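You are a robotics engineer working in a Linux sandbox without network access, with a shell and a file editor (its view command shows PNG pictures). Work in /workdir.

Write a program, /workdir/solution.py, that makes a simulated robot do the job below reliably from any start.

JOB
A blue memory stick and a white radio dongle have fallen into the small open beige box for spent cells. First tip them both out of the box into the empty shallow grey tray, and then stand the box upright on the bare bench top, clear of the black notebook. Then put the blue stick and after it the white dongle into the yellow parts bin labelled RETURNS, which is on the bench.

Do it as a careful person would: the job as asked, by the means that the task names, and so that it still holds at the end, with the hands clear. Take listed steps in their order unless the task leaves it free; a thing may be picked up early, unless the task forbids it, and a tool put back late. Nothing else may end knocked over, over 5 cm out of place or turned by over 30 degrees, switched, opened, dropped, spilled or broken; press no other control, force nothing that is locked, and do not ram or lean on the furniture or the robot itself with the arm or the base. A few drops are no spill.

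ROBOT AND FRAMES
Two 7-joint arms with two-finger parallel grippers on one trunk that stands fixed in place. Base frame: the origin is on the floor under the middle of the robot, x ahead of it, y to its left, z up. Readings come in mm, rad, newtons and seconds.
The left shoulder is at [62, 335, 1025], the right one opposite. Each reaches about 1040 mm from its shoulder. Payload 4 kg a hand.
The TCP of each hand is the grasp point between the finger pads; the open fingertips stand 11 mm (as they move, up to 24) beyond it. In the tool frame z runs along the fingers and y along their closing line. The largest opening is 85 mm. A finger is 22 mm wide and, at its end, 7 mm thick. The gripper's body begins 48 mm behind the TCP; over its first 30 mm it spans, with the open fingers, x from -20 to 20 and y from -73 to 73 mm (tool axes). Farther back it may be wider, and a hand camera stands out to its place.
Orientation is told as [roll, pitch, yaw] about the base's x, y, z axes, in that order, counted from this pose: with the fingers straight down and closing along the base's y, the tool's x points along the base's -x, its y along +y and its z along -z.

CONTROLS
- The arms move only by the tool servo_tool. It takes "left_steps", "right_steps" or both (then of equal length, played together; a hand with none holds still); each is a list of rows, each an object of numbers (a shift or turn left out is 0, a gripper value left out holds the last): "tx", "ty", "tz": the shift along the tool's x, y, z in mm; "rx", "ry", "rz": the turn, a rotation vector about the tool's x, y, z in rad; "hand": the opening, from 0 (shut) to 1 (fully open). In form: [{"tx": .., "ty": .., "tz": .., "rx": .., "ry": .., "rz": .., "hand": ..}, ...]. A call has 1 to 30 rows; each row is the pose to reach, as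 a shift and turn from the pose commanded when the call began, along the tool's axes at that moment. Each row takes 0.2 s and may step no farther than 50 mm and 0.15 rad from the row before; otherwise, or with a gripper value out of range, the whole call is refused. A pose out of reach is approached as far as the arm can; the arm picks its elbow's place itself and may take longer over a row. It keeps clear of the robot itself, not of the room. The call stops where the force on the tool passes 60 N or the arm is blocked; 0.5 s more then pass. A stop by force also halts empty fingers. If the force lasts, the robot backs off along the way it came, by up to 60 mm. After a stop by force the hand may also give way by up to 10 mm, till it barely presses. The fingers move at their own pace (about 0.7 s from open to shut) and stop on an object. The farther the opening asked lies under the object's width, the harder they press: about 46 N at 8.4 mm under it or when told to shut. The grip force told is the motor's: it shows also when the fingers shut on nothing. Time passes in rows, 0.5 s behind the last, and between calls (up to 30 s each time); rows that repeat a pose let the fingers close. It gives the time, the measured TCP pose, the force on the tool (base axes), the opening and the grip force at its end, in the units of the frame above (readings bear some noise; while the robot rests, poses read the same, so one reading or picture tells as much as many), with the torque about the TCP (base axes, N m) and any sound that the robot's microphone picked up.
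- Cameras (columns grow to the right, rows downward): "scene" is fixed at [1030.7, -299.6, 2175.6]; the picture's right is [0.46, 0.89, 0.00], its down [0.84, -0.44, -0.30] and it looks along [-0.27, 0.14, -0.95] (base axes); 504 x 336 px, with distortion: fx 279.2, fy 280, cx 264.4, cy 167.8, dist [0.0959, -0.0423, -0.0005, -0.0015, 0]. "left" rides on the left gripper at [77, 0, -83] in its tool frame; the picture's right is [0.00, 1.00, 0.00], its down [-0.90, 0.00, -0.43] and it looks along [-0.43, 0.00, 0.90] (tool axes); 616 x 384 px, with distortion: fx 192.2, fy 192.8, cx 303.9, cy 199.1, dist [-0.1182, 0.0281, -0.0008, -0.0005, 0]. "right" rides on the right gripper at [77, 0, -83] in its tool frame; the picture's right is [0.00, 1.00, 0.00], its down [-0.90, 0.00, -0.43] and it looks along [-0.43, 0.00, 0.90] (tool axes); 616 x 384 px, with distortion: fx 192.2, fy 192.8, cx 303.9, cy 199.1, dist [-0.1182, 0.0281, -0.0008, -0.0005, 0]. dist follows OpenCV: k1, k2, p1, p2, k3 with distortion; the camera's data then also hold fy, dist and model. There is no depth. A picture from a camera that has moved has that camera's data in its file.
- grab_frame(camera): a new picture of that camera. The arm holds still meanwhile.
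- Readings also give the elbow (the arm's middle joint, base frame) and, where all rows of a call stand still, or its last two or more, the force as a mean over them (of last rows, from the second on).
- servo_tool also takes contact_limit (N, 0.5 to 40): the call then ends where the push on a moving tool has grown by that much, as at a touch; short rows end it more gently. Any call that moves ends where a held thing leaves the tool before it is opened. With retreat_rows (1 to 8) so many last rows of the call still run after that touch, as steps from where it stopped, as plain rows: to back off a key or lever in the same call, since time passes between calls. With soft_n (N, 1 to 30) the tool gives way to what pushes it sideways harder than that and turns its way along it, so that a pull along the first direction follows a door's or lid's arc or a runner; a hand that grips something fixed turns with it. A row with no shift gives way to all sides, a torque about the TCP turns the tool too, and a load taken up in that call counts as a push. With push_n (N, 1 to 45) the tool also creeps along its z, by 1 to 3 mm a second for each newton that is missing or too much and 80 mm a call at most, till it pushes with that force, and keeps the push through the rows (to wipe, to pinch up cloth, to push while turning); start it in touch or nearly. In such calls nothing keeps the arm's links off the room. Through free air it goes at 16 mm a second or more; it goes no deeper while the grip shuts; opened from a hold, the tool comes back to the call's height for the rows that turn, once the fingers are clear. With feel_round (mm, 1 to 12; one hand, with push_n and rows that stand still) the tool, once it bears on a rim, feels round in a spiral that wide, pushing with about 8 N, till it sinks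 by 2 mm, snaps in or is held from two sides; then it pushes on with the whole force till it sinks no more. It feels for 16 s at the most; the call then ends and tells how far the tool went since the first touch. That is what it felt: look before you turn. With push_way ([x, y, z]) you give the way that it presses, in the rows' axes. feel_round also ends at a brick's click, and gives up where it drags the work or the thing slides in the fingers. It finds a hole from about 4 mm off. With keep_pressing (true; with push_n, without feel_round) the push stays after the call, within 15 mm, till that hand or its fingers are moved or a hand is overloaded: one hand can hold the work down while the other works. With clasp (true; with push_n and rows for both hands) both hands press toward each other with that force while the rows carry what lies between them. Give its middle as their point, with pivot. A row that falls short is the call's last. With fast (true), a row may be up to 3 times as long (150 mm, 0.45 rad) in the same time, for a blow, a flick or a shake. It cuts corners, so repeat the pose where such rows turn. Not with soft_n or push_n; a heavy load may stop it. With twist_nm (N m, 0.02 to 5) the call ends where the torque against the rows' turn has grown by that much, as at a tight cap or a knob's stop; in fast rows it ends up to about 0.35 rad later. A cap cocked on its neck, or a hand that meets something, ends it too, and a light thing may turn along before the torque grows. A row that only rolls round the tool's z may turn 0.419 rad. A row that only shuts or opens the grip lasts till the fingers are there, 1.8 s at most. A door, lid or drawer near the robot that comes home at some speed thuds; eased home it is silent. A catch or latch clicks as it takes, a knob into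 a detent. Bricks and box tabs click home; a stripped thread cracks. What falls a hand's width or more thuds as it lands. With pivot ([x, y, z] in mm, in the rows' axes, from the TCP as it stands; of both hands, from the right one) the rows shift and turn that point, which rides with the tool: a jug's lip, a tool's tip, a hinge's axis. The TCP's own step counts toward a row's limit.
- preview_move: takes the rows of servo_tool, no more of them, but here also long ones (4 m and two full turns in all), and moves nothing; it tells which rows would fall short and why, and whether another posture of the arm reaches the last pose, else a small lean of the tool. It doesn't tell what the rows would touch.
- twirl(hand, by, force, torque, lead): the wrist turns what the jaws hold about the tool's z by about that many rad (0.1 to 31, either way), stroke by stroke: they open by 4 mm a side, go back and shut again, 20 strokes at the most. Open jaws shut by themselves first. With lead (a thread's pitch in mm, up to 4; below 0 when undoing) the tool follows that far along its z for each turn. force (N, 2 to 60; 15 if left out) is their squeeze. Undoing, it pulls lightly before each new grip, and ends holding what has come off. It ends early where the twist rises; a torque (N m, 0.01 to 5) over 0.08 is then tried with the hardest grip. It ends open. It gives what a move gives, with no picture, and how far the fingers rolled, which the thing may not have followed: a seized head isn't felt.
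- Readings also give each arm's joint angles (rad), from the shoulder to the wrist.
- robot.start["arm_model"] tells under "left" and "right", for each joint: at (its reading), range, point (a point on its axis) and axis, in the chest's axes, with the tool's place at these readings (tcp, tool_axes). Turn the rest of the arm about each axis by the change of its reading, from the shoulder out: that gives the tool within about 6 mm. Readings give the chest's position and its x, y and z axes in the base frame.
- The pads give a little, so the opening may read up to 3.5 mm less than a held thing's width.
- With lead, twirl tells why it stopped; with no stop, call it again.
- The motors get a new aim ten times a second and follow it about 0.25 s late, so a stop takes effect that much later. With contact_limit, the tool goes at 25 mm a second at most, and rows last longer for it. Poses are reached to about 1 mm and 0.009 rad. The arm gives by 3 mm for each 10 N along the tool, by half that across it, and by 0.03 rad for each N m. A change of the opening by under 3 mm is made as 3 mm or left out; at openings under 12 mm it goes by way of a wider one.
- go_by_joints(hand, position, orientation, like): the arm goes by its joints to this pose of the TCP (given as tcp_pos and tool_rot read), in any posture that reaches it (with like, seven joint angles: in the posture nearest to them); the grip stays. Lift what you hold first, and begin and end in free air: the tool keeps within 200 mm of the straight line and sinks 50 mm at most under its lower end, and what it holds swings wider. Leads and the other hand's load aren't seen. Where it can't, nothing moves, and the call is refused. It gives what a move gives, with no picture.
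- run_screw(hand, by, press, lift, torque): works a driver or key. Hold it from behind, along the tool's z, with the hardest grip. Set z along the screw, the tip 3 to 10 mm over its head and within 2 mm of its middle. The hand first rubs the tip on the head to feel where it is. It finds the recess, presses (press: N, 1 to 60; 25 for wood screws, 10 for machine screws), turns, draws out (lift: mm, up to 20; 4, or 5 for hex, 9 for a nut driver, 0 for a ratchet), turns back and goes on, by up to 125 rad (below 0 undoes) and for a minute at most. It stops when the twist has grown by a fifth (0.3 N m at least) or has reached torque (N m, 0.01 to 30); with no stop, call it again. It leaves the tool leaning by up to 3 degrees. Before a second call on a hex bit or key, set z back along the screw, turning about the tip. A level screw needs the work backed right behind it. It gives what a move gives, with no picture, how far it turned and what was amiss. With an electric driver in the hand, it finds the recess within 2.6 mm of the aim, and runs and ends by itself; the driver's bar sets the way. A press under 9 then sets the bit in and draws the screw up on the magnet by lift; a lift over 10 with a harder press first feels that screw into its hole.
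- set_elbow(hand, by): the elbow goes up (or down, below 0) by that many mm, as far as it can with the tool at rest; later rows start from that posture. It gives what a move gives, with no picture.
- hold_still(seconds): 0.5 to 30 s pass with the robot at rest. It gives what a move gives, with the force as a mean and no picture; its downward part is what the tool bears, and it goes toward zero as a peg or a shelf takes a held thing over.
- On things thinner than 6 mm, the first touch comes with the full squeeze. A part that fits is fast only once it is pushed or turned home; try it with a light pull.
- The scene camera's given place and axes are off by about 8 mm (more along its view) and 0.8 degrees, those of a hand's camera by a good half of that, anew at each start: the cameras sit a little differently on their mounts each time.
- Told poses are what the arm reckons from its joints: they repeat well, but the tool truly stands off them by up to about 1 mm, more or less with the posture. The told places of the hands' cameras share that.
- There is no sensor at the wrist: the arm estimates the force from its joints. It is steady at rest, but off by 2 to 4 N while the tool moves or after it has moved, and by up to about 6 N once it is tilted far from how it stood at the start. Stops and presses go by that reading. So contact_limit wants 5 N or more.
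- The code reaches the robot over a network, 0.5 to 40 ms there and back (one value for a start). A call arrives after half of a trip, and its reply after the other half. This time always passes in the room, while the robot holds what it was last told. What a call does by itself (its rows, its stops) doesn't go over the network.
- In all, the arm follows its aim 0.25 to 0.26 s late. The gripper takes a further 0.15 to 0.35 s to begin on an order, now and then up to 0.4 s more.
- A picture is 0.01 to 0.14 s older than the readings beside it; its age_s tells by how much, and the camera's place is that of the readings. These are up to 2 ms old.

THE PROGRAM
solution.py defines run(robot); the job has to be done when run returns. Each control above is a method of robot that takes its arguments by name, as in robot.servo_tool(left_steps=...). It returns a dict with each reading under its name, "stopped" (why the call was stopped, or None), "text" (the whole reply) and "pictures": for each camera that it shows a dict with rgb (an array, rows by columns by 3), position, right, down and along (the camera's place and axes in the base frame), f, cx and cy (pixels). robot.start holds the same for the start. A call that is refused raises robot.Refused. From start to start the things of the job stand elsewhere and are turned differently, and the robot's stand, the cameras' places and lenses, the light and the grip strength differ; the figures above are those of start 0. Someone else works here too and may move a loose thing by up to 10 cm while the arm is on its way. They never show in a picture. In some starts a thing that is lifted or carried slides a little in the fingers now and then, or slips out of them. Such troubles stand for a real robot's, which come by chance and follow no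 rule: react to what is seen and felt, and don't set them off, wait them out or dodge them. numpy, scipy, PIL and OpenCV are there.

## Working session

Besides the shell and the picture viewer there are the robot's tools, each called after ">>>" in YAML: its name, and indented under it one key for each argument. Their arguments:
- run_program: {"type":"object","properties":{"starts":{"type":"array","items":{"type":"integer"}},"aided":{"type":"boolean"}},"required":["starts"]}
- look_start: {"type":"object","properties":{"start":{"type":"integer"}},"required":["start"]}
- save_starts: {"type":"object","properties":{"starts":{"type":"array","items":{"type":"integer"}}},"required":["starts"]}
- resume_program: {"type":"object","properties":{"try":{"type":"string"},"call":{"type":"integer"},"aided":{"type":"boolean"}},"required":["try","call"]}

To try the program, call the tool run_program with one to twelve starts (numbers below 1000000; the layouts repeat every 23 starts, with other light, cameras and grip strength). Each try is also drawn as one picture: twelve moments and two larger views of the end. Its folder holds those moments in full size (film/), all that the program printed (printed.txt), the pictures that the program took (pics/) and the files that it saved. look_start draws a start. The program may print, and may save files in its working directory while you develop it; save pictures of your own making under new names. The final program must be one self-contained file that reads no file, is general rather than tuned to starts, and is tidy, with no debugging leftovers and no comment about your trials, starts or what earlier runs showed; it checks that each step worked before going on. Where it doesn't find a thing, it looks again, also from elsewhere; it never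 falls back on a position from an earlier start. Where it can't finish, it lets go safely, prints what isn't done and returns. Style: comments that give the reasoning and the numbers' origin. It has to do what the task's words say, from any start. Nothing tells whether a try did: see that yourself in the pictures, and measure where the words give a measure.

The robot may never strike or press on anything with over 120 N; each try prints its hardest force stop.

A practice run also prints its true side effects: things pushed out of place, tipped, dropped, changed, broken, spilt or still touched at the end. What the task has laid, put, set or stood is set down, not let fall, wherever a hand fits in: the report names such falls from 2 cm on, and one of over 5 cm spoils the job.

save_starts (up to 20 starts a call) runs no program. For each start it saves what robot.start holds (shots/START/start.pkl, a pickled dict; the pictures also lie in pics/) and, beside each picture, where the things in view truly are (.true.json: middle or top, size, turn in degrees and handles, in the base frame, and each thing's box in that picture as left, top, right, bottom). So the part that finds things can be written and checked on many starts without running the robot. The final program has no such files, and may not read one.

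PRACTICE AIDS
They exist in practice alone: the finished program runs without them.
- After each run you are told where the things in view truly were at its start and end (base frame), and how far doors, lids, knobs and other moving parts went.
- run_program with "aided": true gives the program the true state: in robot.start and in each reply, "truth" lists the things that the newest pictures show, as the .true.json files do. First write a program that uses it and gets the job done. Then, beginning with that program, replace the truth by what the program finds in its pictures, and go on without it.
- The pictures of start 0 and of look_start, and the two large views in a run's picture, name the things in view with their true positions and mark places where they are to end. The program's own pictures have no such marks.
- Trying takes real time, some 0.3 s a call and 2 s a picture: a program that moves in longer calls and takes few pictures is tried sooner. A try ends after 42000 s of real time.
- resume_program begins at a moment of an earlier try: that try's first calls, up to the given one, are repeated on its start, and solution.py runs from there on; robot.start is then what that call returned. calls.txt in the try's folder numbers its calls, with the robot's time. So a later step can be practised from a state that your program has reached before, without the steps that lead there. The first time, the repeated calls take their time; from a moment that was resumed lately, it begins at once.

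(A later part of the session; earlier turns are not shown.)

```bash
cd /workdir && cat src/c_motion.py src/d_plan.py
```

```text
# ---------------------------------------------------------------------------------------------
# Room for the hand
# ---------------------------------------------------------------------------------------------
def tip_length(opening):
    """How far the fingertips stand beyond the TCP: they swing on 57 mm links, from 11 mm when
    open to 24 mm when nearly shut."""
    return min(24.3, np.sqrt(57.15 ** 2 - (opening / 2 - 4.9) ** 2) - 32.0)


def hand_points(opening):
    """Points on the outside of hand and wrist in the tool frame, measured from side views."""
    tip, half = tip_length(opening), opening / 2
    parts = []
    for side in (-1, 1):
        parts.append(skin((*FINGER, 37), (0, side * (half + FINGER[1] / 2), tip - 18.5)))
        # The outer link runs from the finger's root out to the knuckle.
        root, knuckle = (half + 24, tip - 44), (63 + 0.125 * opening, -72)
        for y, z in np.linspace(root, knuckle, 9):
            parts.append([[x, side * y, z] for x in (-14, 0, 14)])
        parts.append([[x, side * y, -82] for x in (-14, 14) for y in (45, 58)])
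    parts.append(skin((40, 76, 52), (0, 0, -74), 19))                    # palm
    parts.append(skin((22, 30, 40), (-45, 0, -101)))                     # block facing the camera
    parts.append(apply(shift(80, 0, -98) @ turn("y", -25), skin((27, 28, 27), gap=7)))  # camera
    parts.append(skin((45, 92, 28), (63, 0, -162), 16))                  # housing on the wrist
    angles = np.radians(np.arange(0, 360, 30))
    for back, radius in [(b, 39) for b in range(100, 240, 20)] + [(b, 55) for b in (260, 310, 350)]:
        parts.append(np.c_[radius * np.cos(angles), radius * np.sin(angles), np.full(12, -back)])
    return np.vstack(parts)


def block(pose, size, foot=(0, 0, 0)):
    """An obstacle: a block that stands at `foot` in the frame `pose`."""
    return inverse(pose @ shift(*foot) @ shift(z=size[2] / 2)), np.asarray(size) / 2


def walls(pose, size, thickness):
    length, width, height = size
    x, y = (length - thickness) / 2, (width - thickness) / 2
    return ([block(pose, (length, thickness, height), (0, s * y, 0)) for s in (-1, 1)]
            + [block(pose, (thickness, width, height), (s * x, 0, 0)) for s in (-1, 1)])


def bin_walls(pose):
    return walls(pose, BIN, BIN_WALL)[:2] + [
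        block(pose, (BIN_WALL, BIN[1], BIN_FRONT), ((BIN_WALL - BIN[0]) / 2, 0, 0)),
        block(pose, (BIN_LEDGE, BIN[1], BIN[2]), ((BIN[0] - BIN_LEDGE) / 2, 0, 0))]


def gaps(points, blocks):
    """Each point's distance from the nearest block, below 0 inside one."""
    nearest = np.full(np.shape(points)[:-1], np.inf)
    for into, half in blocks:
        beyond = np.abs(apply(into, points)) - half
        outside = np.linalg.norm(np.maximum(beyond, 0), axis=-1)
        nearest = np.minimum(nearest, outside + np.minimum(beyond.max(-1), 0))
    return nearest


def clearances(poses, points, blocks):
    """For each pose, the least gap between the points that ride on it and the blocks."""
    poses = np.asarray(poses)
    placed = points @ poses[:, :3, :3].transpose(0, 2, 1) + poses[:, None, :3, 3]
    return gaps(placed, blocks).min(1)


# ---------------------------------------------------------------------------------------------
# Moving the arms
# ---------------------------------------------------------------------------------------------
ROW_MM, ROW_DEGREES = 35.0, 7.0     # a row may step 50 mm and 8.6 degrees
CALL_ROWS = 30


def swing_and_yaw(pose):
    """Splits a tool's orientation into a yaw and, after it, a lean (rotation vector)."""
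    fingers = pose[:3, 2]
    axis = np.cross([0, 0, -1.0], fingers)
    sine = np.linalg.norm(axis)
    swing = axis * np.arctan2(sine, -fingers[2]) / max(sine, 1e-9)
    return swing, yaw_of(nudge(np.r_[0, 0, 0, -swing]) @ pose @ DOWN)


def wrist_offset(hand, pose):
    return pose[:3, 3] - WRIST_BACK * pose[:3, 2] - SHOULDER[hand]


def within_reach(hand, pose):
    """The pose, drawn in level toward the shoulder as far as the arm's length demands."""
    offset = wrist_offset(hand, pose)
    radius = np.hypot(*offset[:2])
    excess = radius - np.sqrt(max(ARM_REACH ** 2 - offset[2] ** 2, 0))
    return shift(*(-offset[:2] / radius * max(excess, 0))) @ pose


def line(start, end, step=ROW_MM, angle=ROW_DEGREES):
    """Rows from start (left out) to end: straight, and turning the short way."""
    six = six_of(inverse(start) @ end)
    distance, degrees = apart(start, end)
    count = int(np.ceil(max(distance / step, degrees / angle, 1e-6)))
    return [start @ nudge(six * k / count) for k in range(1, count + 1)]


def chain(poses, step=ROW_MM, angle=ROW_DEGREES):
    return [row for a, b in zip(poses, poses[1:]) for row in line(a, b, step, angle)]


class Arms:
    """The robot's readings and its moves, in poses of the base frame."""

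    def __init__(self, robot):
        self.robot = robot
        self.readings = robot.start

    def pose(self, hand):
        axes = Rotation.from_euler("xyz", self.readings[hand + "_tool_rot"]).as_matrix()
        return frame(self.readings[hand + "_tcp_pos"], axes) @ DOWN

    def opening(self, hand):
        return float(np.clip(self.readings[hand + "_grip_width"], 0, FULL_OPEN))

    def _sixes(self, hand, poses):
        """The poses as shifts and turns from the tool's own. The turns run on past half a turn,
        since the robot goes from row to row by their difference."""
        back, sixes = inverse(self.pose(hand)), [np.zeros(6)]
        for pose in poses:
            six = six_of(back @ pose)
            other = six[3:] * (1 - 2 * np.pi / max(np.linalg.norm(six[3:]), 1e-9))
            six[3:] = min(six[3:], other, key=lambda v: np.linalg.norm(v - sixes[-1][3:]))
            sixes.append(six)
        return sixes

    @staticmethod
    def _steps(hand, sixes):
        names = ("tx", "ty", "tz", "rx", "ry", "rz")
        return {hand + "_steps": [dict(zip(names, map(float, six))) for six in sixes]}

    def can_follow(self, hand, rows):
        """Asks the robot whether every row is in reach. A preview takes long rows, too."""
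        sixes = self._sixes(hand, rows)
        picked = np.unique(np.linspace(1, len(rows), CALL_ROWS).round().astype(int))
        try:
            reply = self.robot.preview_move(**self._steps(hand, [sixes[k] for k in picked]))
        except self.robot.Refused:
            return False
        return "fall short" not in reply["text"]

    def follow(self, hand, rows, **options):
        """Runs the rows and one more at rest; gives the reason if the robot stopped early."""
        rows = list(rows) + [rows[-1]]
        while rows:
            sixes, steps, done = self._sixes(hand, rows), [], 0
            for a, b in zip(sixes, sixes[1:]):
                size = max(np.linalg.norm((b - a)[:3]) / 49, np.linalg.norm((b - a)[3:]) / 0.148)
                parts = list(np.linspace(a, b, int(size) + 2)[1:])
                if steps and len(steps) + len(parts) > CALL_ROWS:
                    break
                steps, done = steps + parts, done + 1
            rows = rows[done:]
            self.readings = self.robot.servo_tool(**self._steps(hand, steps), **options)
            if self.readings["stopped"]:
                return self.readings["stopped"]
        return None

    def straight(self, hand, goal, step=ROW_MM, **options):
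        return self.follow(hand, line(self.pose(hand), goal, step), **options)

    def grip(self, hand, opening):
        """Drives the fingers toward an opening (mm) and gives the one that they reach."""
        row = {"hand": float(np.clip(opening / FULL_OPEN, 0, 1))}
        self.readings = self.robot.servo_tool(**{hand + "_steps": [row, row]})
        return self.opening(hand)

    def wound_yaws(self, hand, pose):
        """The yaws at which the last joint can give this orientation, the likelier first. That
        joint turns 350 degrees; its gap lies where the camera faces the shoulder."""
        offset = wrist_offset(hand, pose)
        middle = np.degrees(np.arctan2(offset[1], offset[0])) + 180 * SIDE[hand]
        off = wrap(swing_and_yaw(pose)[1] - middle)
        return [middle + off] + ([middle + off - 360 * np.sign(off)] if abs(off) > 150 else [])

    def wound_yaw_now(self, hand):
        pose = self.pose(hand)
        offset = wrist_offset(hand, pose)
        last_joint = np.degrees(self.readings[hand + "_joint angles"][6])
        expected = np.degrees(np.arctan2(offset[1], offset[0])) + SIDE[hand] * (180 - last_joint)
        return expected + wrap(swing_and_yaw(pose)[1] - expected)

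    def ways(self, hand, goal):
        """Ways to the goal, as rows: straight first, then over ever higher cruising levels."""
        start = self.pose(hand)
        (swing0, _), (swing1, _) = swing_and_yaw(start), swing_and_yaw(goal)
        yaw0 = self.wound_yaw_now(hand)
        for yaw1 in sorted(self.wound_yaws(hand, goal), key=lambda yaw: abs(yaw - yaw0)):
            top = max(start[2, 3], goal[2, 3])
            for height in [None] + [top + rise for rise in (0, 40, 80, 130, 180)]:
                a, b = start[:3, 3].copy(), goal[:3, 3].copy()
                if height is not None:
                    a[2] = b[2] = height
                turning = abs(yaw1 - yaw0) + np.degrees(np.linalg.norm(swing1 - swing0))
                count = int(np.ceil(max(np.linalg.norm(b - a) / ROW_MM, turning / ROW_DEGREES, 1)))
                cruise = []
                for t in np.linspace(0, 1, count + 1):
                    lean = nudge(np.r_[a + t * (b - a), swing0 + t * (swing1 - swing0)])
                    pose = lean @ turn("z", yaw0 + t * (yaw1 - yaw0)) @ DOWN
                    cruise.append(pose if height is None else within_reach(hand, pose))
                marks = [start] + [pose for pose in cruise if min(
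                    sum(apart(pose, start)), sum(apart(pose, goal))) > 0.5] + [goal]
                yield chain(marks, ROW_MM + 5, ROW_DEGREES + 0.8)

    def route(self, hand, goal, points, blocks, then=(), margin=15.0):
        """The first way to the goal that keeps the points off the blocks and that the arm can
        follow, with the rows `then` after it; None if there is none."""
        start = self.pose(hand)
        # Where the way begins or ends near a block, it need only keep that much room.
        ends = [min(margin, *clearances([start, goal], points, [b]) - 2.0) for b in blocks]
        asked = 0
        for rows in self.ways(hand, goal):
            dense = chain([start] + rows, 12.0, 4.0)
            if all(clearances(dense, points, [b]).min() >= end for b, end in zip(blocks, ends)):
                if self.can_follow(hand, rows + list(then)):
                    return rows
                asked += 1
                if asked == 4:
                    break
        return None


# ---------------------------------------------------------------------------------------------
# Choosing a pinch on the stick or the dongle
# ---------------------------------------------------------------------------------------------
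def solid(pose, size):
    """An obstacle: a block round the origin of `pose`."""
    return inverse(pose), np.asarray(size) / 2


def pinches(name, pose, ground, blocks):
    """Pinches from above as (merit, room, tool pose, opening, width), the best first. `room` is
    the least gap that the fingers keep while they come down and while they shut."""
    size = BODY[name]
    up = int(np.argmax(np.abs(pose[2, :3])))
    found = []
    for across in {0, 1, 2} - {up}:
        along = 3 - up - across
        heading = np.degrees(np.arctan2(pose[1, across], pose[0, across])) - 90
        flat = level(*pose[:3, 3], heading)
        width = np.ptp(apply(inverse(flat) @ pose, corners(size))[:, 1])
        axis = apply(inverse(flat) @ pose, np.eye(3)[along])
        slope = axis[2] / axis[0]
        # A pinch across a slanting axis meets only edges; one from end to end meets the plug.
        flaw = 8 * abs(pose[2, across]) + (1.5 if across == 0 else 0)
        for opening in width + np.array([4.0, 6.0, 9.0, 13.0]):
            reach = (opening - width) / 2 + FINGER[1]
            sweep = np.vstack([skin((FINGER[0], reach, 0), (0, side * (width + reach) / 2, z), 2.4)
                               for side in (-1, 1) for z in (0, 7, 14)])
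            for offset in np.arange(-1, 1.01, 0.125) * (size[along] / 2 + 1):
                inward = np.clip(offset, 4 - size[along] / 2, size[along] / 2 - 4)
                top = pose[2, 3] + slope * inward + size[up] / 2
                for tips in {max(ground + 1.8, top - depth) for depth in (12.0, 7.0, 5.0)}:
                    place = flat @ shift(offset, 0, tips - pose[2, 3])
                    room = min((opening - width) / 2, clearances([place], sweep, blocks)[0])
                    merit = (min(room, 2.0) * 2 + min(room, 5.0) + 0.6 * min(top - tips, 7.0)
                             - 0.008 * offset ** 2 - 0.03 * abs(offset) - flaw)
                    grasp = place @ shift(z=tip_length(width)) @ DOWN
                    found.append((merit, room, grasp, opening, width))
    return sorted(found, key=lambda pinch: -pinch[0])
```

```bash
cd /workdir && cat src/e_camera.py src/g_items.py; cat dev.py; cat /tmp/it.py
```

```text
# ---------------------------------------------------------------------------------------------
# The hands' cameras
# ---------------------------------------------------------------------------------------------
WIDEST = 2.3        # tangent of the widest angle for which the lens model is trusted

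# Edges of the open gripper as its camera sees them, measured in the tool frame: start and end,
# with the brighter side on the left. The other half of the gripper is their mirror image.
GRIPPER_EDGES = np.array([
    [[11, 43.85, 4], [11, 43.85, -24]], [[-11, 42.85, -24], [-11, 42.85, 4]],       # pad's sides
    [[-6, 42.5, 9.8], [8, 42.5, 9.8]],                                              # pad's end
    [[11, 49.3, -24], [11, 49.3, -4]], [[11, 45, -27.3], [11, 48, -27.3]],          # finger
    [[11, 1, -51.4], [11, 7, -49.8]], [[11, 9, -49.6], [11, 14, -49.6]],            # palm
    [[10, 15.25, -49.5], [10, 15.25, -51.3]], [[10, 16.5, -51.8], [10, 19.5, -53.35]]])


class View:
    """A picture and the pose of the camera that took it."""

    def __init__(self, picture, pose):
        self.pose = pose
        self.focal = np.array([picture["f"], picture.get("fy", picture["f"])], float)
        self.centre = np.array([picture["cx"], picture["cy"]], float)
        self.lens = np.array(picture.get("dist", [0] * 5), float)
        self.rgb = np.asarray(picture["rgb"], np.float32)
        # Edges are judged on a log scale, which is the same in any light; the 8 keeps down the
        # grain of black things.
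        self.shade = np.log(self.rgb.mean(2) + 8)
        self.clear = np.ones(self.shade.shape, np.float32)

    def project(self, points):
        """Pixels of points; those behind the camera fall outside the picture."""
        local = (np.asarray(points, float) - self.pose[:3, 3]) @ self.pose[:3, :3]
        across = np.hypot(local[..., 0], local[..., 1])
        depth = np.maximum(local[..., 2], across / WIDEST + 1e-9)
        x, y = local[..., 0] / depth, local[..., 1] / depth
        k1, k2, p1, p2, k3 = self.lens
        r2 = x * x + y * y
        gain = 1 + r2 * (k1 + r2 * (k2 + r2 * k3))
        bent = [x * gain + 2 * p1 * x * y + p2 * (r2 + 2 * x * x),
                y * gain + 2 * p2 * x * y + p1 * (r2 + 2 * y * y)]
        return np.stack(bent, -1) * self.focal + self.centre

    def rays(self, pixels):
        """Unit directions through these pixels."""
        bent = (np.asarray(pixels, float).reshape(-1, 1, 2) - self.centre) / self.focal
        flat = cv2.undistortPointsIter(bent, np.eye(3), self.lens, None, None,
                                       (cv2.TERM_CRITERIA_COUNT, 30, 0))[:, 0]
        local = np.c_[flat, np.ones(len(flat))]
        return local / np.linalg.norm(local, axis=1, keepdims=True) @ self.pose[:3, :3].T

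    def hide(self, points, margin):
        """Rules out what lies behind the hull of these points, and `margin` pixels round it."""
        hull = cv2.convexHull(self.project(points).round().astype(np.int32))
        cv2.fillConvexPoly(self.clear, hull, 0)
        cv2.polylines(self.clear, [hull], True, 0, 2 * margin)

    def hide_hand(self, pose, opening):
        """Rules out the camera's own hand: the palm (from 45 mm back) and each finger."""
        own = hand_points(opening)
        own = own[(own[:, 2] > -85) & (np.abs(own[:, 0]) < 25)]
        palm = own[:, 2] < -45
        for part in (palm, own[:, 1] > 38 * palm, -own[:, 1] > 38 * palm):
            self.hide(apply(pose, own[part]), 4)

    def read(self, image, points):
        return sample(image, self.project(points))

    def sees(self, points):
        return self.read(self.clear, points) > 0.99

    def astride(self, image, edges, count, width):
        """The image's values `width` pixels to the left and to the right of `count` places on
        each edge, left and right as on a map, for one who walks along the edge."""
        share = (np.arange(count)[:, None] + 0.5) / count
        places = edges[:, :1] + share * (edges[:, 1:] - edges[:, :1])
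        pixels = self.project(places)
        ahead = self.project(places + 0.01 * (edges[:, 1:] - edges[:, :1])) - pixels
        left = ahead[..., ::-1] * [1, -1] / (np.linalg.norm(ahead, axis=-1, keepdims=True) + 1e-9)
        return sample(image, np.array([pixels + width * left, pixels - width * left]))


def sample(image, pixels):
    """The image's values at these pixels; 0 outside it."""
    rows = np.asarray(pixels, np.float32).reshape(-1, pixels.shape[-2], 2)
    return cv2.remap(image, rows, None, cv2.INTER_LINEAR).reshape(pixels.shape[:-1] + image.shape[2:])


def grid(middle, half, step):
    """Points of a level rectangle round `middle`, as a map with x along its rows."""
    x, y = np.meshgrid(*[np.arange(-h, h + step / 2, step) for h in np.broadcast_to(half, 2)])
    return np.stack([x, y, 0 * x], -1) + middle


def climb(score, steps, start=None, precision=0.02):
    """The numbers at which `score` is highest, and that score; `steps` are the first steps."""
    start = np.zeros(len(steps)) if start is None else start
    for scale in (1.0, 0.4):
        simplex = start + scale * np.vstack([np.zeros(len(steps)), np.diag(steps)])
        best = optimize.minimize(lambda x: -score(x), start, method="Nelder-Mead", options={
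            "initial_simplex": simplex, "xatol": precision, "fatol": np.inf,
            "maxfev": 80 * len(steps)})
        start = best.x
    return best.x, -best.fun


def calibrate(pictures, told):
    """The camera's true pose in the tool frame, from the told one and from pictures taken with
    the gripper open. In their mean the room fades and the gripper stands out as a target."""
    view = View(pictures[0], told)
    mean = np.mean([View(picture, told).shade for picture in pictures], 0)
    edges = np.vstack([GRIPPER_EDGES, GRIPPER_EDGES[:, ::-1] * [1, -1, 1]])
    pivot = shift(0, 0, -30)    # turning about the gripper's middle keeps shifts and turns apart

    def mount(x):
        return pivot @ nudge(np.r_[x[:3], x[3:] / 30]) @ inverse(pivot) @ told

    def contrast(x):
        view.pose = mount(x)
        left, right = view.astride(image, edges, 8, width)
        return np.mean(np.tanh((left - right) * (left * right > 0)))

    shifts = itertools.product(np.arange(-15, 16, 3.0), repeat=3)
    width, image = 3.0, cv2.GaussianBlur(mean, None, 2.0)
    best = max((np.r_[offset, 0, 0, 0] for offset in shifts), key=contrast)
    for width in (3.0, 1.5, 1.0, 1.0):
        image = cv2.GaussianBlur(mean, None, 0.6 * width)
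        best, score = climb(contrast, [width / 2] * 3 + [width / 6] * 3, best)
    return mount(best), score


# ---------------------------------------------------------------------------------------------
# Finding the stick and the dongle. They may lie flat, on edge, or aslant on something.
# ---------------------------------------------------------------------------------------------
# The faces of a block by its `corners`, each anticlockwise from outside; the -x face comes first.
FACES = np.array([[0, 1, 3, 2], [4, 6, 7, 5], [0, 4, 5, 1], [2, 3, 7, 6], [0, 2, 6, 4], [1, 5, 7, 3]])


def plug_corners(name, end=1):
    return corners(PLUG[name], (end * (BODY[name][0] + PLUG[name][0]) / 2, 0, 0))


def blueness(view):
    """Blue's excess over the other colours, in units of the room's brightness. The room is
    mostly grey, so its median colour gives the white balance."""
    pixels = view.rgb[view.clear > 0] + 8
    usual = np.median(pixels / pixels[:, 1:2], 0) * np.median(pixels[:, 1])
    red, green, blue = ((cv2.GaussianBlur(view.rgb, None, 0.6) + 8) / usual).transpose(2, 0, 1)
    return np.clip(blue - 1.15 * np.maximum(red, green), 0, 0.6)


def whiteness(view, near):
    """The excess of brightness over the ground round a place, in units of the ground's. What is
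    wider than 30 mm, as glare is, counts as ground."""
    points = grid(near, 35, 1.5).reshape(-1, 3)
    grey = cv2.GaussianBlur(view.rgb.mean(2), None, 0.6) + 8
    if view.sees(points).sum() < 200:
        return 0 * grey
    width = int(30 * view.focal[0] / np.linalg.norm(near - view.pose[:3, 3])) | 1
    disc = cv2.getStructuringElement(cv2.MORPH_ELLIPSE, (width, width))
    broad = cv2.morphologyEx(cv2.GaussianBlur(grey, None, 2), cv2.MORPH_OPEN, disc)
    usual, top = np.percentile(view.read(grey, points)[view.sees(points)], [55, 96])
    return np.maximum(np.minimum(grey, top) / np.maximum(broad, usual) - 1.05, 0).astype(np.float32)


def face_sums(view, running, shapes, faces):
    """The sums of an image over each face that is turned to the camera. `running` holds the
    image's running sums along its rows, so a walk round a face's edges adds up its inside."""
    starts = view.project(shapes)[:, faces]
    sides = np.roll(starts, -1, 2) - starts
    places = starts[..., None, :] + sides[..., None, :] * (np.arange(12)[:, None] + 0.5) / 12
    places = np.clip(places - [0.5, 0], 0, np.subtract(running.shape[1::-1], 1))
    values = sample(running, places.reshape(len(shapes), -1, 2)).reshape(*places.shape[:-1], -1)
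    facing = (starts[..., 0] * sides[..., 1]).sum(2) < 0
    return -(values.mean(3) * sides[..., 1:]).sum(2) * facing[..., None]


def fit_item(name, views, images, weights, near, ground):
    """The pose at which an item's faces, each with a level of its own, best explain the images
    of its colour, and how strongly it shows there. `weights` is 0 where it may be hidden."""
    running = []
    for view, image, weight in zip(views, images, weights):
        layers = cv2.GaussianBlur(np.dstack([image * weight, weight]).astype(np.float32), None, 0.6)
        rows = np.cumsum(layers, 1)
        # Counted from the item's own column, the sums stay small and smooth round it.
        running.append(rows - rows[:, [int(np.clip(view.project(near)[0], 0, rows.shape[1] - 1))]])
    shape = np.vstack([corners(BODY[name] - 0.6), plug_corners(name)])  # less its rounded edges
    faces = FACES if name == "stick" else np.vstack([FACES, FACES[1:] + 8])

    def placed(x):
        """x holds shifts along x and y, the lowest corner's height, and yaw, slope and roll."""
        axes = Rotation.from_euler("ZYX", x[:, 3:], degrees=True).as_matrix()
        points = shape @ axes.transpose(0, 2, 1)
        middle = np.c_[near[:2] + x[:, :2], ground + 0.3 + x[:, 2] - points[:, :8, 2].min(1)]
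        return points + middle[:, None], axes, middle

    def sums(x):
        points = placed(x)[0]
        return np.array([face_sums(v, r, points, faces) for v, r in zip(views, running)]).T

    def cost(x):
        colour, area = np.maximum(sums(x.T), 0)
        # Most often an item rests on a face; that decides where the pictures hardly do.
        lean, lift = np.hypot(x[4], wrap(x[5], 90)), np.maximum(np.abs(x[2]) - 1, 0)
        doubt = 0.02 * np.tanh(lean / 10) + 0.02 * np.tanh(lift / 3)
        return -(np.minimum(colour, 2 * area) ** 2 / (area + 15)).sum((0, 2)) * (1 - doubt)

    resting = [[(-1.5, 1.5), (-2, 2), (roll - 2, roll + 2)] for roll in (0, 90)]
    aslant = [[(-1.5, 15), (-40, 40), (roll - 50, roll + 50)] for roll in (0, 90)]
    headings = [(-10, 190)] if name == "stick" else [(-10, 190), (170, 370)]
    fits = [optimize.differential_evolution(
        cost, [(-22, 22), (-22, 22), lifts, yaws, slopes, rolls], popsize=10, maxiter=80, tol=5e-4,
        recombination=0.9, seed=0, polish=False, vectorized=True, updating="deferred")
        for yaws in headings for lifts, slopes, rolls in resting + aslant]
    best = min(fits, key=lambda fit: fit.fun).x[None]
    _, axes, middle = placed(best)
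    colour, area = sums(best)[:, :6].sum((1, 2, 3))
    return frame(middle[0], axes[0]), colour / (area + 50), area / len(views)


def strongest_patch(views, images, plane, allowed):
    """Where most of the images, redrawn on a plane of 1.5 mm cells, show a small patch."""
    drawn = []
    for view, image in zip(views, images):
        top = cv2.morphologyEx(view.read(image, plane), cv2.MORPH_OPEN, np.ones((3, 3)))
        top = cv2.morphologyEx(top, cv2.MORPH_TOPHAT, cv2.getStructuringElement(cv2.MORPH_ELLIPSE, (21, 21)))
        drawn.append(cv2.GaussianBlur(top * view.sees(plane), None, 6))
    patch = np.sqrt(np.maximum(drawn, 0)).sum(0) * allowed
    return plane[np.unravel_index(np.argmax(patch), patch.shape)]


def find_items(views, area, half):
    """The items within `half` of the origin of `area`, which lies on the ground, by name."""
    ground = area[2, 3]
    local = grid([0, 0, 8], np.add(half, 30), 1.5)
    plane, allowed = apply(area, local), (np.abs(local[..., :2]) <= half).all(-1)
    blues = [blueness(view) for view in views]
    found = {}
    near = strongest_patch(views, blues, plane, allowed)
    weights = [view.clear * (1 - (whiteness(view, near) > 0.3) * (blue < 0.05)) for view, blue in zip(views, blues)]
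    pose, share, size = fit_item("stick", views, blues, weights, near, ground)
    found["stick"] = pose, share, size
    if share > 0.2:
        views = [copy.copy(view) for view in views]
        for view in views:
            view.clear = view.clear.copy()
            for end in (-1, 1):     # the stick's plug can shine as white as the dongle
                view.hide(apply(pose, plug_corners("stick", end)), 1)
    weights = [view.clear * (blue < 0.1) for view, blue in zip(views, blues)]
    near = strongest_patch(views, [np.maximum(v.shade, np.median(v.read(v.shade, plane)[allowed])) * 1 for v in views], plane, allowed)
    found["dongle"] = fit_item("dongle", views, [whiteness(v, near) for v in views], weights, near, ground)
    return found
import glob,lg,mont,numpy as np,cv2,time,pickle,os
exec(''.join(open(f).read() for f in sorted(glob.glob('/workdir/src/[a-i]_*.py'))))
NAMES={'box':'spent cell box','tray':'flashed board tray','bin':'parts bin','stick':'memory stick','dongle':'radio dongle','notebook':'notebook'}
def true(e,n):
    t=e['truth'][NAMES[n]]
    if n in BODY: return level(*t['centre'],t['yaw']+90)
    return level(*t['centre'][:2],t['foot_top_z'][0],t['yaw']+(90 if n in('bin','notebook') else 0))
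def hpose(e,h):
    return frame(e['state'][h+'_tcp_pos'],Rotation.from_euler('xyz',e['state'][h+'_tool_rot']).as_matrix())@DOWN
def mkview(e,h,mount):
    v=View(e['pics'][h],hpose(e,h)@mount); v.hide_hand(hpose(e,h),float(np.clip(e['state'][h+'_grip_width'],0,85))); return v
def told(e,h):
    p=e['pics'][h]; return inverse(hpose(e,h))@frame(p['position'],Rotation.from_matrix(np.array([p[k] for k in ("right","down","along")]).T).as_matrix())
RUNS=sorted(d for d in glob.glob('runs/010_*') if not d.endswith('24'))+['runs/009_start13','runs/009_start18']
np.set_printoptions(precision=2,suppress=True,linewidth=200)
from dev import *
M=pickle.load(open('mounts.pkl','rb')); ims=[]
def draw(v,F,c):
    u0=v.project(c).astype(int)-80; im=cv2.copyMakeBorder(v.rgb[...,::-1].astype(np.uint8),200,200,200,200,0)[u0[1]+200:u0[1]+360,u0[0]+200:u0[0]+360]
    im=cv2.resize(im,None,fx=2,fy=2,interpolation=cv2.INTER_CUBIC)
    for n,(p,*_) in F.items():
        for sh in (corners(BODY[n]),)+((plug_corners(n),) if n=='dongle' else ()):
            q=((v.project(apply(p,sh))-u0+0.5)*2-0.5)
            for f in FACES:
                a=q[f]
                if (a[:,0]*(np.roll(a,-1,0)-a)[:,1]).sum()<0: cv2.polylines(im,[(a*16).astype(np.int32)],True,(0,0,255) if n=='dongle' else (0,255,0),1,cv2.LINE_AA,4)
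    return im
for d in RUNS:
    L=lg.load(d,tags=['items']); EE=[e for e in L if e['tag']=='items']
    for k in range(0,len(EE),3):
        E=EE[k:k+3]; V=[mkview(e,'right',M[d,'right']) for e in E]; T=true(E[0],'tray')
        t=time.time(); T=T@shift(z=find_tray(V,910,T[:2,3],np.array([20,20]))[2,3]-910.7); F=find_items(V,T@shift(z=4),TRAY[:2]/2); o=f'{d[-2:]} {k}'
        for n,(p,sh,sz) in F.items():
            q=true(E[0],n); tt=E[0]['truth'][NAMES[n]]; ang=Rotation.from_matrix(p[:3,:3]).as_euler('ZYX',degrees=True)
            o+=f' | {n} {sh:.2f} {sz:.0f} {(p-q)[:3,3].round(1)} {wrap(ang[0]-yaw_of(q),180):.0f} {ang[1:].round()} t{tt["tilt"]} {tt["foot_top_z"]}' if not(k and n=='stick') else f' | stick {sh:.2f} {sz:.0f}'
        print(o,f'{time.time()-t:.1f}')
        if k==0: ims+= [draw(v,F,np.mean([p[0][:3,3] for p in F.values()],0)) for v in V[:2]]
mont.mont(ims,'m1.png',6)
```

```bash
cd /workdir && cat src/f_things.py; cat src/aided.py; cat src/z_spy.py; cat lg.py; cat mont.py
```

```text
# ---------------------------------------------------------------------------------------------
# Finding the bench, the tray, the box, the notebook and the bin. A search covers the level
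# rectangle `middle` +- `half`, and gives a pose or None.
# ---------------------------------------------------------------------------------------------
def outline(size, inset, gap):
    """Points along the four straight sides of a thing's top, and their outward normals."""
    points, normals = [], []
    for along, across in ((0, 1), (1, 0)):
        for side in (-1, 1):
            span = size[along] / 2 - 7         # short of the rounded corners
            for place in np.linspace(-span, span, int(2 * span / gap)):
                normals.append(side * np.eye(3)[across])
                points.append(place * np.eye(3)[along] + [0, 0, size[2]]
                              + (size[across] / 2 - inset) * normals[-1])
    return np.array(points), np.array(normals)


def sharpness(view, points):
    """How finely a view shows level ground at these points: 1 at 300 mm straight below it."""
    offset = view.pose[:3, 3] - points
    return (view.sees(points) * 300 * offset[..., 2] / (offset ** 2).sum(-1)).astype(np.float32)


def bench_height(views, middle, half):
    """The height at which the views, redrawn on a level plane, agree best in their fine grain."""
    def agreement(height):
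        plane = grid([*middle, height], half, 3.0)
        grain = []
        for view in views:
            drawn = view.read(view.shade, plane)
            fine = cv2.GaussianBlur(drawn, None, 1) - cv2.GaussianBlur(drawn, None, 3)
            grain.append(np.tanh(fine / 0.01) * view.sees(plane))
        return sum((a * b).mean() for a, b in itertools.combinations(grain, 2))
    return max(np.arange(820.0, 1000.0, 3.0), key=agreement)


def rectangles(views, size, foot, middle, half, count):
    """The poses at which the outline of a thing's top shows best, each with the share of it."""
    step = 2.0
    plane = grid([*middle, foot + size[2]], np.add(half, size[0] * 0.6), step)
    field, total = 0, 0.3
    for view in views:
        rise_y, rise_x = np.gradient(cv2.GaussianBlur(view.read(view.shade, plane), None, 0.8))
        # Squared, a gradient is the same for edges of either sign and for both sides of a line,
        # while those of clutter cancel out. Above 2 % a step, a stronger edge counts no more.
        squared = (rise_x + 1j * rise_y) ** 2
        weight = cv2.erode(sharpness(view, plane), np.ones((5, 5))) ** 2
        field, total = field + weight * squared / (np.abs(squared) + 0.02 ** 2), total + weight
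    spectrum = fft.fft2(field / total, [fft.next_fast_len(n) for n in plane.shape[:2]])
    points, normals = outline(size, 1.0, 1.0)
    yaws = np.arange(0, 180, 250 / size[0])         # a step moves the corners by about 2 mm
    scores = []
    for yaw in yaws:
        column, row = (apply(turn("z", yaw), points)[:, :2] / step).round().astype(int).T
        pattern = np.zeros(spectrum.shape, np.complex64)
        np.add.at(pattern, (row, column), (apply(turn("z", yaw), normals) @ [1, 1j, 0]) ** 2)
        score = fft.ifft2(spectrum * fft.fft2(pattern).conj()).real / len(points)
        scores.append(score[:plane.shape[0], :plane.shape[1]].astype(np.float32))
    best, turned = np.max(scores, 0), yaws[np.argmax(scores, 0)]
    best[(np.abs(plane[..., :2] - middle) > half).any(-1)] = 0
    peaks = np.argwhere((best == ndimage.maximum_filter(best, 9)) & (best > 0))
    return [(level(*plane[r, c, :2], foot, turned[r, c]), best[r, c])
            for r, c in sorted(peaks, key=lambda peak: -best[tuple(peak)])[:count]]


def fit_rim(views, size, pose, leaning=False):
    """The pose near this one at which a thin bright rim shows best, and how well (0 to 1)."""
    points, normals = outline(size, 1.2, 3.0)
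    probes = np.array([points, points - 3 * normals, points + 3 * normals])
    images = [cv2.merge([cv2.GaussianBlur(view.shade, None, 0.7), view.clear]) for view in views]
    top = shift(z=size[2])

    def moved(x):
        return pose @ top @ nudge(np.r_[x[:3], np.r_[x[4:], 0, 0][:2] / 50, x[3] / 50]) @ inverse(top)

    def match(x):
        seen = np.array([v.read(image, apply(moved(x), probes)) for v, image in zip(views, images)])
        (rim, inner, outer), weight = seen[..., 0].transpose(1, 0, 2), seen[..., 1].min(1) ** 8
        ridge = (np.tanh((rim - inner) / 0.15) + np.tanh((rim - outer) / 0.15)) / 2
        return (ridge * weight).sum() / max(weight.sum(), len(points) / 2)

    count = 6 if leaning else 4
    shifts = itertools.product(np.arange(-5, 6, 2.5), repeat=3)
    start = max((np.r_[offset, np.zeros(count - 3)] for offset in shifts), key=match)
    best, score = climb(match, [1.5] * count, start)
    return moved(best), score


def tint(views, points, bench):
    """The log colour at these points against that of the bench round them."""
    around = grid([*points.mean(0)[:2], bench], 170, 10).reshape(-1, 3)
    ratios = [np.zeros((0, 3))]
    for view in views:
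        if view.sees(around).any():
            usual = np.median(view.read(view.rgb, around)[view.sees(around)], 0)
            ratios.append(np.log((view.read(view.rgb, points) + 8) / (usual + 8))[view.sees(points)])
    ratios = np.vstack(ratios)
    return np.median(ratios, 0) if len(ratios) else np.zeros(3)


def find_tray(views, bench, middle, half):
    """The tray's floor is a plain grey, about a third lighter than the bench."""
    found = []
    for pose, share in rectangles(views, TRAY, bench, middle, half, 4):
        floor = grid([0, 0, TRAY_FLOOR], TRAY[:2] / 2 - 15, 5).reshape(-1, 3)
        colour = tint(views, apply(pose, floor), bench)
        if share > 0.35 and -0.1 < colour.mean() < 0.65 and np.ptp(colour) < 0.2:
            pose, rim = fit_rim(views, TRAY, pose)
            found.append((share + rim - abs(colour.mean() - 0.3), pose))
    score, pose = max(found, key=lambda f: f[0], default=(0, None))
    return pose if score > 0.55 else None


def find_box(views, bench, middle, half):
    """The upright box, on the bench or on the notebook, by its bright rim."""
    found = [fit_rim(views, BOX, pose) for foot in (bench, bench + NOTEBOOK[2])
             for pose, _ in rectangles(views, BOX, foot, middle, half, 2)]
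    pose, score = max(found, key=lambda f: f[1], default=(None, 0))
    return pose if score > 0.42 else None


def find_notebook(views, bench, middle, half):
    """The notebook is hardly darker than the bench, but of a warmer hue."""
    images = [cv2.merge([cv2.GaussianBlur(np.log((v.rgb[..., 0] + 8) / (v.rgb[..., 2] + 8)), None, 2),
                         v.clear]) for v in views]
    points, normals = outline(NOTEBOOK, 0, 5)
    found = []
    for pose, share in rectangles(views, NOTEBOOK, bench, middle, half, 16):
        probes = apply(pose, [points - 8 * normals, points + 8 * normals])
        seen = np.array([view.read(image, probes) for view, image in zip(views, images)])
        (inner, outer), weight = seen[..., 0].transpose(1, 0, 2), seen[..., 1].min(1)
        warmer = (np.tanh((inner - outer) / 0.03) * weight).sum() / (weight.sum() + 1)
        found.append((share + warmer, pose))
    score, pose = max(found, key=lambda f: f[0], default=(0, None))
    return pose if score > 0.6 else None


def bin_faces():
    """The outlines of the bin's floor and walls, cut fine enough to follow the lens's bending.
    The bin narrows by 4 mm a side toward its foot."""
    x, y, z = BIN / [2, 2, 1] - [1, 0.5, 0]
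    left = np.array([[4 - x, y - 4, 0], [x - 4, y - 4, 0], [x, y, z], [2 - x, y, z],
                     [-x, y - 2, BIN_FRONT]])
    right = left * [1, -1, 1]
    faces = [left, right] + [np.array([left[i], left[j], right[j], right[i]])
                             for i, j in ((0, 1), (1, 2), (4, 0))]
    return [np.linspace(f, np.roll(f, -1, 0), 8, False, axis=1).reshape(-1, 3) for f in faces]


def find_bin(views, bench, middle, half):
    """The pose at which the bin's shape covers most that is yellow and least that is not."""
    images, faces = [], bin_faces()
    for view in views:
        red, green, blue = cv2.GaussianBlur(view.rgb, None, 0.8).transpose(2, 0, 1)
        # This share is about 0.55 on the bin, 0.25 on cardboard and 0 on grey things.
        yellow = (np.minimum(red, green) - blue) / (np.maximum(red, green) + 20) > 0.33
        images.append(np.where(ndimage.binary_fill_holes(yellow), view.clear, -view.clear))
    # Space inside the bin looks yellow from everywhere; that gives a first guess.
    planes = [grid([*middle, bench + z], np.add(half, 140), 4) for z in (5, 60)]
    votes = np.array([v.read(image, plane) for v, image in zip(views, images) for plane in planes])
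    blobs, count = ndimage.label(votes.sum(0) > 0.6 * np.abs(votes).sum(0) + 0.5)
    if not count:
        return None
    place = planes[0][blobs == 1 + np.argmax(np.bincount(blobs.ravel())[1:])].mean(0)[:2]

    def cover(x):
        pose, gain, area = level(x[0], x[1], bench, x[2]), 0.0, 1.0
        for view, image in zip(views, images):
            mask = np.zeros(image.shape, np.uint8)
            for face in faces:      # corners in sixteenths of a pixel
                cv2.fillPoly(mask, [(16 * view.project(apply(pose, face))).astype(np.int32)], 1, 8, 4)
            gain += cv2.countNonZero(mask) * cv2.mean(image, mask)[0]
            area += cv2.countNonZero(mask) * cv2.mean(view.clear, mask)[0]
        return gain, area

    first = max((np.r_[place, yaw] for yaw in range(0, 360, 15)), key=lambda x: cover(x)[0])
    best, _ = max((climb(lambda x: cover(x)[0], [12, 12, 8], first + [0, 0, flip], 0.3)
                   for flip in (0, 90, 180, 270)), key=lambda fit: fit[1])
    gain, area = cover(best)
    return level(*best[:2], bench, best[2]) if gain > max(0.85 * area, 4000) else None


def bare_bench(views, bench, notebook):
    """A map of the bench round the notebook: its points, and each one's distance from anything
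    that is not bare bench. Bare bench shows no sharp edge in most views (glare moves from view
    to view), and it adjoins the notebook, which rules out the floor and other tables."""
    step = 1.5
    plane = grid([*notebook[:2, 3], bench], (330, 480), step)
    sharp = seen = 0
    for view in views:
        drawn = cv2.GaussianBlur(view.read(view.shade, plane), None, 1.2)
        usable = cv2.erode(sharpness(view, plane), np.ones((9, 9))) > 0.2
        sharp, seen = sharp + usable * (np.hypot(*np.gradient(drawn)) > 0.028), seen + usable
    marks, _ = ndimage.label((2 * sharp > seen) | (seen == 0), np.ones((3, 3)))
    specks = np.bincount(marks.ravel()) < 25
    off_notebook = gaps(plane, [block(notebook, NOTEBOOK)])
    free = ((marks == 0) | specks[marks]) & (off_notebook > 3)
    room = ndimage.distance_transform_edt(np.pad(free, 1))[1:-1, 1:-1] * step
    areas, _ = ndimage.label(room > 20)
    adjoining = np.isin(areas, areas[(areas > 0) & (off_notebook < 30)])
    return plane, room * (ndimage.distance_transform_edt(~adjoining) * step < 20)

NAMES={'box':'spent cell box','tray':'flashed board tray','bin':'parts bin','stick':'memory stick','dongle':'radio dongle','notebook':'notebook'}
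def true(n):
    t=SPY.T[NAMES[n]]
    if n in BODY:
        hgt=t['foot_top_z'][1]-t['foot_top_z'][0]
        return level(*t['centre'],t['yaw']+90)@turn('x',90 if hgt>16 and abs(t['tilt']-90)<3 else 0)
    return level(*t['centre'][:2],t['foot_top_z'][0],t['yaw']+(90 if n in('bin','notebook') else 0))
def run(robot):
    A=Arms(robot)
    def look(c,tag): SPY.tag=tag; robot.grab_frame(camera=c); SPY.tag=''
    def blocks(skip=()):
        b=[block(level(600,0,810),(2000,3000,100))]
        for n,s in (('bin',BIN),('box',BOX),('tray',TRAY),('notebook',NOTEBOOK)):
            if n not in skip: b.append(block(true(n),s))
        return b
    def go(h,goal,load=None,skip=(),then=(),must=True):
        pts=hand_points(A.opening(h))
        if load is not None: pts=np.vstack([pts,load])
        rows=A.route(h,goal,pts,blocks(skip),then)
        if rows is None:
            if must: raise Trouble('no route %s %s'%(h,goal[:3,3]))
            return False
        s=A.follow(h,rows)
        if s: print('STOP',SPY.n,s); raise Trouble('stop')
        return True
    def park(h): go(h,tool((430,470*SIDE[h],1140),45*SIDE[h] if 0 else 60*SIDE[h]))
    try:
        for h in ('right','left'):
            s=SIDE[h]
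            if h=='right': park('left')
            y0=200 if h=='left' else -120
            for (x,y,z,yaw,pitch) in ((500,0,1130,0,-5),(520,110,1110,90,0),(440,20,1120,180,20),(500,-120,1110,255,0)):
                if go(h,tool((x,y0+s*y,z),s*yaw,pitch),must=False): look(h,'survey')
                else: dbg('no survey',h,yaw)
            if h=='right': park(h)
        look('scene','survey')
        h='left'
        for k in range(4):
            b=true('box'); g=b@shift(-14,0,38)@turn('y',-50)@DOWN
            go(h,b@tool((10,0,150),0,0)); look(h,'box')
            if apart(b,true('box'))[0]>2: print('box moved',SPY.n); continue
            go(h,shift(z=25)@g@shift(z=-55)); look(h,'boxpre')
            if apart(b,true('box'))[0]>2: print('box moved',SPY.n); continue
            break
        A.straight(h,g,10); w=A.grip(h,50); look(h,'held')
        def inhand(): 
            look(h,'held'); t=SPY.T[NAMES['box']]; r=apply(inverse(A.pose(h)),t['centre']); dbg('inhand',r,t['tilt'],A.opening(h)); return r
        r0=inhand(); held=inverse(g)@b
        def upd():
            r=inhand()
            if np.linalg.norm(r-r0)>4: print('slid',SPY.n,np.round(r-r0),SPY.T[NAMES['box']]['tilt'],round(np.degrees(np.arccos((A.pose(h)@held)[2,2]))))
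            return shift(*(r-r0))@held
        def fol(rows,**k):
            s=A.follow(h,rows,**k)
            if s: print('STOP',SPY.n,s); look(h,'lost'); look('scene','lost'); raise Trouble('stop')
        fol(line(A.pose(h),shift(z=35)@g,12)); H=upd()
        def pourpose(t,d,rho,th,hh,H,back=32):
            M=turn('z',d)@turn('y',th)@turn('z',rho)
            lip=np.array([42,-np.sign(rho)*32,60])
            low=apply(M,corners(BOX-[4,4,0],(0,0,30))-lip)[:,2].min()
            return t@shift(z=hh-low)@turn('z',-yaw_of(t))@turn('z',d)@shift(-back)@turn('z',-d)@M@shift(*-lip)@inverse(H)
        look('scene','pour'); t=true('tray'); load=apply(H,skin(BOX,(0,0,30),15)); pts=np.vstack([hand_points(70),load])
        C=[]
        for d in range(50,231,10):
            for rho in (-38,38):
                P=[pourpose(t,d,rho,th,hh,H) for th,hh in ((75,45),(90,20),(110,18),(128,18))]
                cl=clearances(P,pts,[block(true('bin'),BIN)]).min()
                az=np.degrees(np.arctan2(-P[-1][1,2],-P[-1][0,2]))%360
                if cl>15: C.append((abs(wrap(d-yaw_of(t),180))+max(0,abs(az-115)-45)+max(0,40-cl),d,rho,P))
        for c,d,rho,P in sorted(C,key=lambda c:c[0]):
            if go(h,P[0],load,('box',),chain(P),False): break
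        else: raise Trouble('no pour')
        dbg('pour',d,rho,c); H=upd(); look('scene','pour')
        if apart(t,true('tray'))[0]>2: print('tray moved',SPY.n)
        t=true('tray')
        fol(chain([A.pose(h)]+[pourpose(t,d,rho,th,hh,H) for th,hh in ((80,30),(90,20))],10,3)); H=upd()
        fol(chain([A.pose(h)]+[pourpose(t,d,rho,th,18,H) for th in range(92,129,4)],5,1.5)); H=upd()
        fol(chain([A.pose(h),pourpose(t,d,rho,128,25,H,42),pourpose(t,d,rho,122,55,H,45),pourpose(t,d,rho,80,70,H)],6,5)); H=upd()
        nb=true('notebook'); s=level(nb[0,3]+10,nb[1,3]+170,910,15)
        load=apply(H,skin(BOX,(0,0,30),15))
        go(h,shift(z=25)@s@inverse(H),load,('box',)); H=upd()
        A.straight(h,shift(z=6)@s@inverse(H),8); st=A.straight(h,shift(z=-8)@s@inverse(H),1.5,contact_limit=7); dbg('down',st,(A.pose(h)@H)[:3,3]); look(h,'held')
        A.grip(h,85); A.straight(h,shift(z=25)@A.pose(h)@shift(z=-55),12); look(h,'boxpre')
        go(h,true('box')@tool((10,0,150),0,0)); look(h,'box'); park(h)
        h='right'
        for n in ('stick','dongle'):
            A.grip(h,85); look('scene','')
            t=true('tray'); c=t[:3,3]; az=np.degrees(np.arctan2(c[1]+335,c[0]-62))
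            for yaw in (az-25,az-90,az+60,az+180):
                V=[within_reach(h,level(*c,yaw)@tool((x,y,z),0,-5)) for x,y,z in ((30,-40,80),(30,40,80),(-5,0,70))]
                if clearances(V,hand_points(85),blocks()).min()>12 and go(h,V[0],then=chain(V),must=False): break
            for v in V: go(h,v); look(h,'items')
            o='dongle' if n=='stick' else 'stick'
            for m in (n,o):
                q=SPY.T.get(NAMES[m])
                if q and n=='stick': print(m,np.round(apply(inverse(level(*c,d)),q['centre'])),round(wrap(q['yaw']+90-d,180)),q['tilt'],q['foot_top_z'])
            t=true('tray'); it=true(n); bl=walls(t,TRAY,TRAY_WALL)
            if n=='stick' and NAMES[o] in SPY.T: bl.append(solid(true(o),BODY[o]))
            sc,room,G,op,wd=pinches(n,it,914,bl)[0]; dbg('grasp',n,sc,room,op,wd)
            A.grip(h,op)
            for G2 in sorted([G,G@turn('z',180)],key=lambda g:abs(A.wound_yaws(h,g)[0]-A.wound_yaw_now(h))):
                if clearances([G2],hand_points(op),[block(true('bin'),BIN)])[0]>8 and go(h,shift(z=35)@G2,then=[G2],must=False): break
            else: raise Trouble('no grasp')
            look(h,'hover')
            if apart(it,true(n))[0]>2: print(n,'moved',SPY.n); raise Trouble('moved')
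            A.straight(h,shift(z=16)@G2,10); st=A.straight(h,G2,2.5,contact_limit=7); dbg('at',st,A.pose(h)[:3,3],G2[:3,3]); w=A.grip(h,0); look(h,'itemheld')
            r0=apply(inverse(A.pose(h)),true(n)[:3,3]); dbg('w',w,r0)
            def chk():
                look(h,'itemheld'); r=apply(inverse(A.pose(h)),true(n)[:3,3]); dbg('inhand',r,A.opening(h))
                if np.linalg.norm(r-r0)>4: print(n,'slid',SPY.n,np.round(r-r0))
            fol(line(A.pose(h),shift(z=35)@G2,10)); chk()
            held=inverse(G2)@it; load=apply(held,skin((64,19,9))); pts=np.vstack([hand_points(w+8),load]); pts=pts[pts[:,2]>-135]
            B=true('bin'); bl=bin_walls(B)
            if n=='dongle': bl.append(block(true('stick')@shift(z=-5),(64,19,10)))
            P=[B@tool((x,y,BIN_FLOOR+27),yaw,p) for x in range(-60,61,30) for y in range(-30,31,6) for yaw in (50,65,115,130,230,245,295,310) for p in (8,14)]
            cl=np.concatenate([clearances(P[k:k+100],pts,bl) for k in range(0,len(P),100)])
            for k in np.argsort(-cl)[:30]:
                if go(h,shift(z=135)@P[k],load,then=[P[k]],must=False): break
            else: raise Trouble('no place')
            dbg('place',cl[k],six_of(inverse(B)@P[k]@DOWN)); chk()
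            if apart(B,true('bin'))[0]>2: print('bin moved',SPY.n); raise Trouble('moved')
            fol(line(A.pose(h),shift(z=10)@P[k],15)); chk()
            st=A.straight(h,shift(z=-10)@P[k],1.5,contact_limit=7); dbg('down',st,A.pose(h)[:3,3])
            A.grip(h,w+8); A.straight(h,shift(z=135)@P[k],15); look(h,'placed')
            A.grip(h,85); go(h,within_reach(h,B@tool((0,0,215),swing_and_yaw(A.pose(h))[1]-yaw_of(B))@shift(-40))); look(h,'bin')
    except Trouble as e:
        print('TROUBLE',SPY.n,e); look('scene','end'); look('left','end'); look('right','end')


# ======================= development only =======================
import pickle as _pk, time as _time, traceback as _tb
class Spy:
    def __init__(s,r):
        s.r=r; s.start=r.start; s.Refused=r.Refused; s.log=[]; s.T={}; s.state={}; s.tag=''; s.n=0; s.note(r.start,'start',{})
    def note(s,rep,name,k):
        s.seen={t['name']:t for t in rep.get('truth',[])}; s.T.update(s.seen)
        if 'time_s' in rep: s.state={a:b for a,b in rep.items() if a not in('pictures','truth','text','arm_model')}
        if name!='preview_move':
            s.log.append(dict(n=getattr(s,'n',0),name=name,tag=s.tag,state=s.state,seen=s.seen,truth=dict(s.T),stopped=rep.get('stopped'),text=rep.get('text'),opts={a:b for a,b in k.items() if 'steps' not in a},
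              pics={c:{a:b for a,b in p.items() if a!='rgb'} for c,p in rep['pictures'].items()}))
        elif 'fall short' in rep['text']: s.log.append(dict(n=s.n,name=name,tag=s.tag,text=rep['text'],pics={}))
    def __getattr__(s,name):
        f=getattr(s.r,name)
        def g(**k):
            s.n+=1; rep=f(**k); s.note(rep,name,k); return rep
        return g
_run=run
def run(robot):
    global SPY
    SPY=Spy(robot); t0=_time.process_time()
    try: _run(SPY)
    finally:
        _pk.dump(SPY.log,open('log.pkl','wb')); open('notes.txt','w').write('\n'.join(NOTES)+f'\ncpu {_time.process_time()-t0:.0f}\n')
NOTES=[]
def dbg(*a):
    if 'SPY' in globals(): NOTES.append(f"[{SPY.n}] "+' '.join(str(np.round(x,2).tolist()) if isinstance(x,(np.ndarray,float,np.floating)) else str(x) for x in a))
import pickle,glob,sys,re,cv2,numpy as np
def load(d,tags=None):
    L=pickle.load(open(d+'/log.pkl','rb')); F=[f for f in sorted(glob.glob(d+'/pics/*.png')) if '/000_' not in f]; k=0
    for e in L:
        for c,p in e['pics'].items():
            if e['name']=='start': f=f'{d}/pics/000_{c}.png'
            else: f=F[k]; k+=1; assert c in f.split('/')[-1],(f,c)
            p['file']=f; p['cam']=c
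            if tags is None or e['tag'] in tags: p['rgb']=cv2.imread(f)[...,::-1].copy()
    return L
if __name__=='__main__':
    for d in sys.argv[1:]:
        print('==',d)
        for e in pickle.load(open(d+'/log.pkl','rb')):
            x=[l for l in e['text'].split('\n') if not l.startswith(('time_s','left_','right_','chest','taken')) and 'joints allow' not in l]
            if x: print(e['n'],e['name'],re.sub(r'row [\d, ]{8,}','rows ',' | '.join(x))[:260])
        print(open(d+'/notes.txt').read())
import cv2,sys,numpy as np
def mont(files,out,cols,scale=1,crop=None,labels=None):
    ims=[]
    for i,f in enumerate(files):
        im=cv2.imread(f) if isinstance(f,str) else f.copy()
        if crop: im=im[crop[1]:crop[3],crop[0]:crop[2]]
        im=cv2.resize(im,None,fx=scale,fy=scale,interpolation=cv2.INTER_CUBIC if scale>1 else cv2.INTER_AREA)
        if labels: cv2.putText(im,str(labels[i]),(4,16),0,0.55,(0,255,255),1,cv2.LINE_AA)
        ims.append(im)
    h=max(i.shape[0] for i in ims);w=max(i.shape[1] for i in ims)
    rows=(len(ims)+cols-1)//cols
    M=np.zeros((rows*h,cols*w,3),np.uint8)
    for i,im in enumerate(ims): M[i//cols*h:i//cols*h+im.shape[0],i%cols*w:i%cols*w+im.shape[1]]=im
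    cv2.imwrite(out,M)
```

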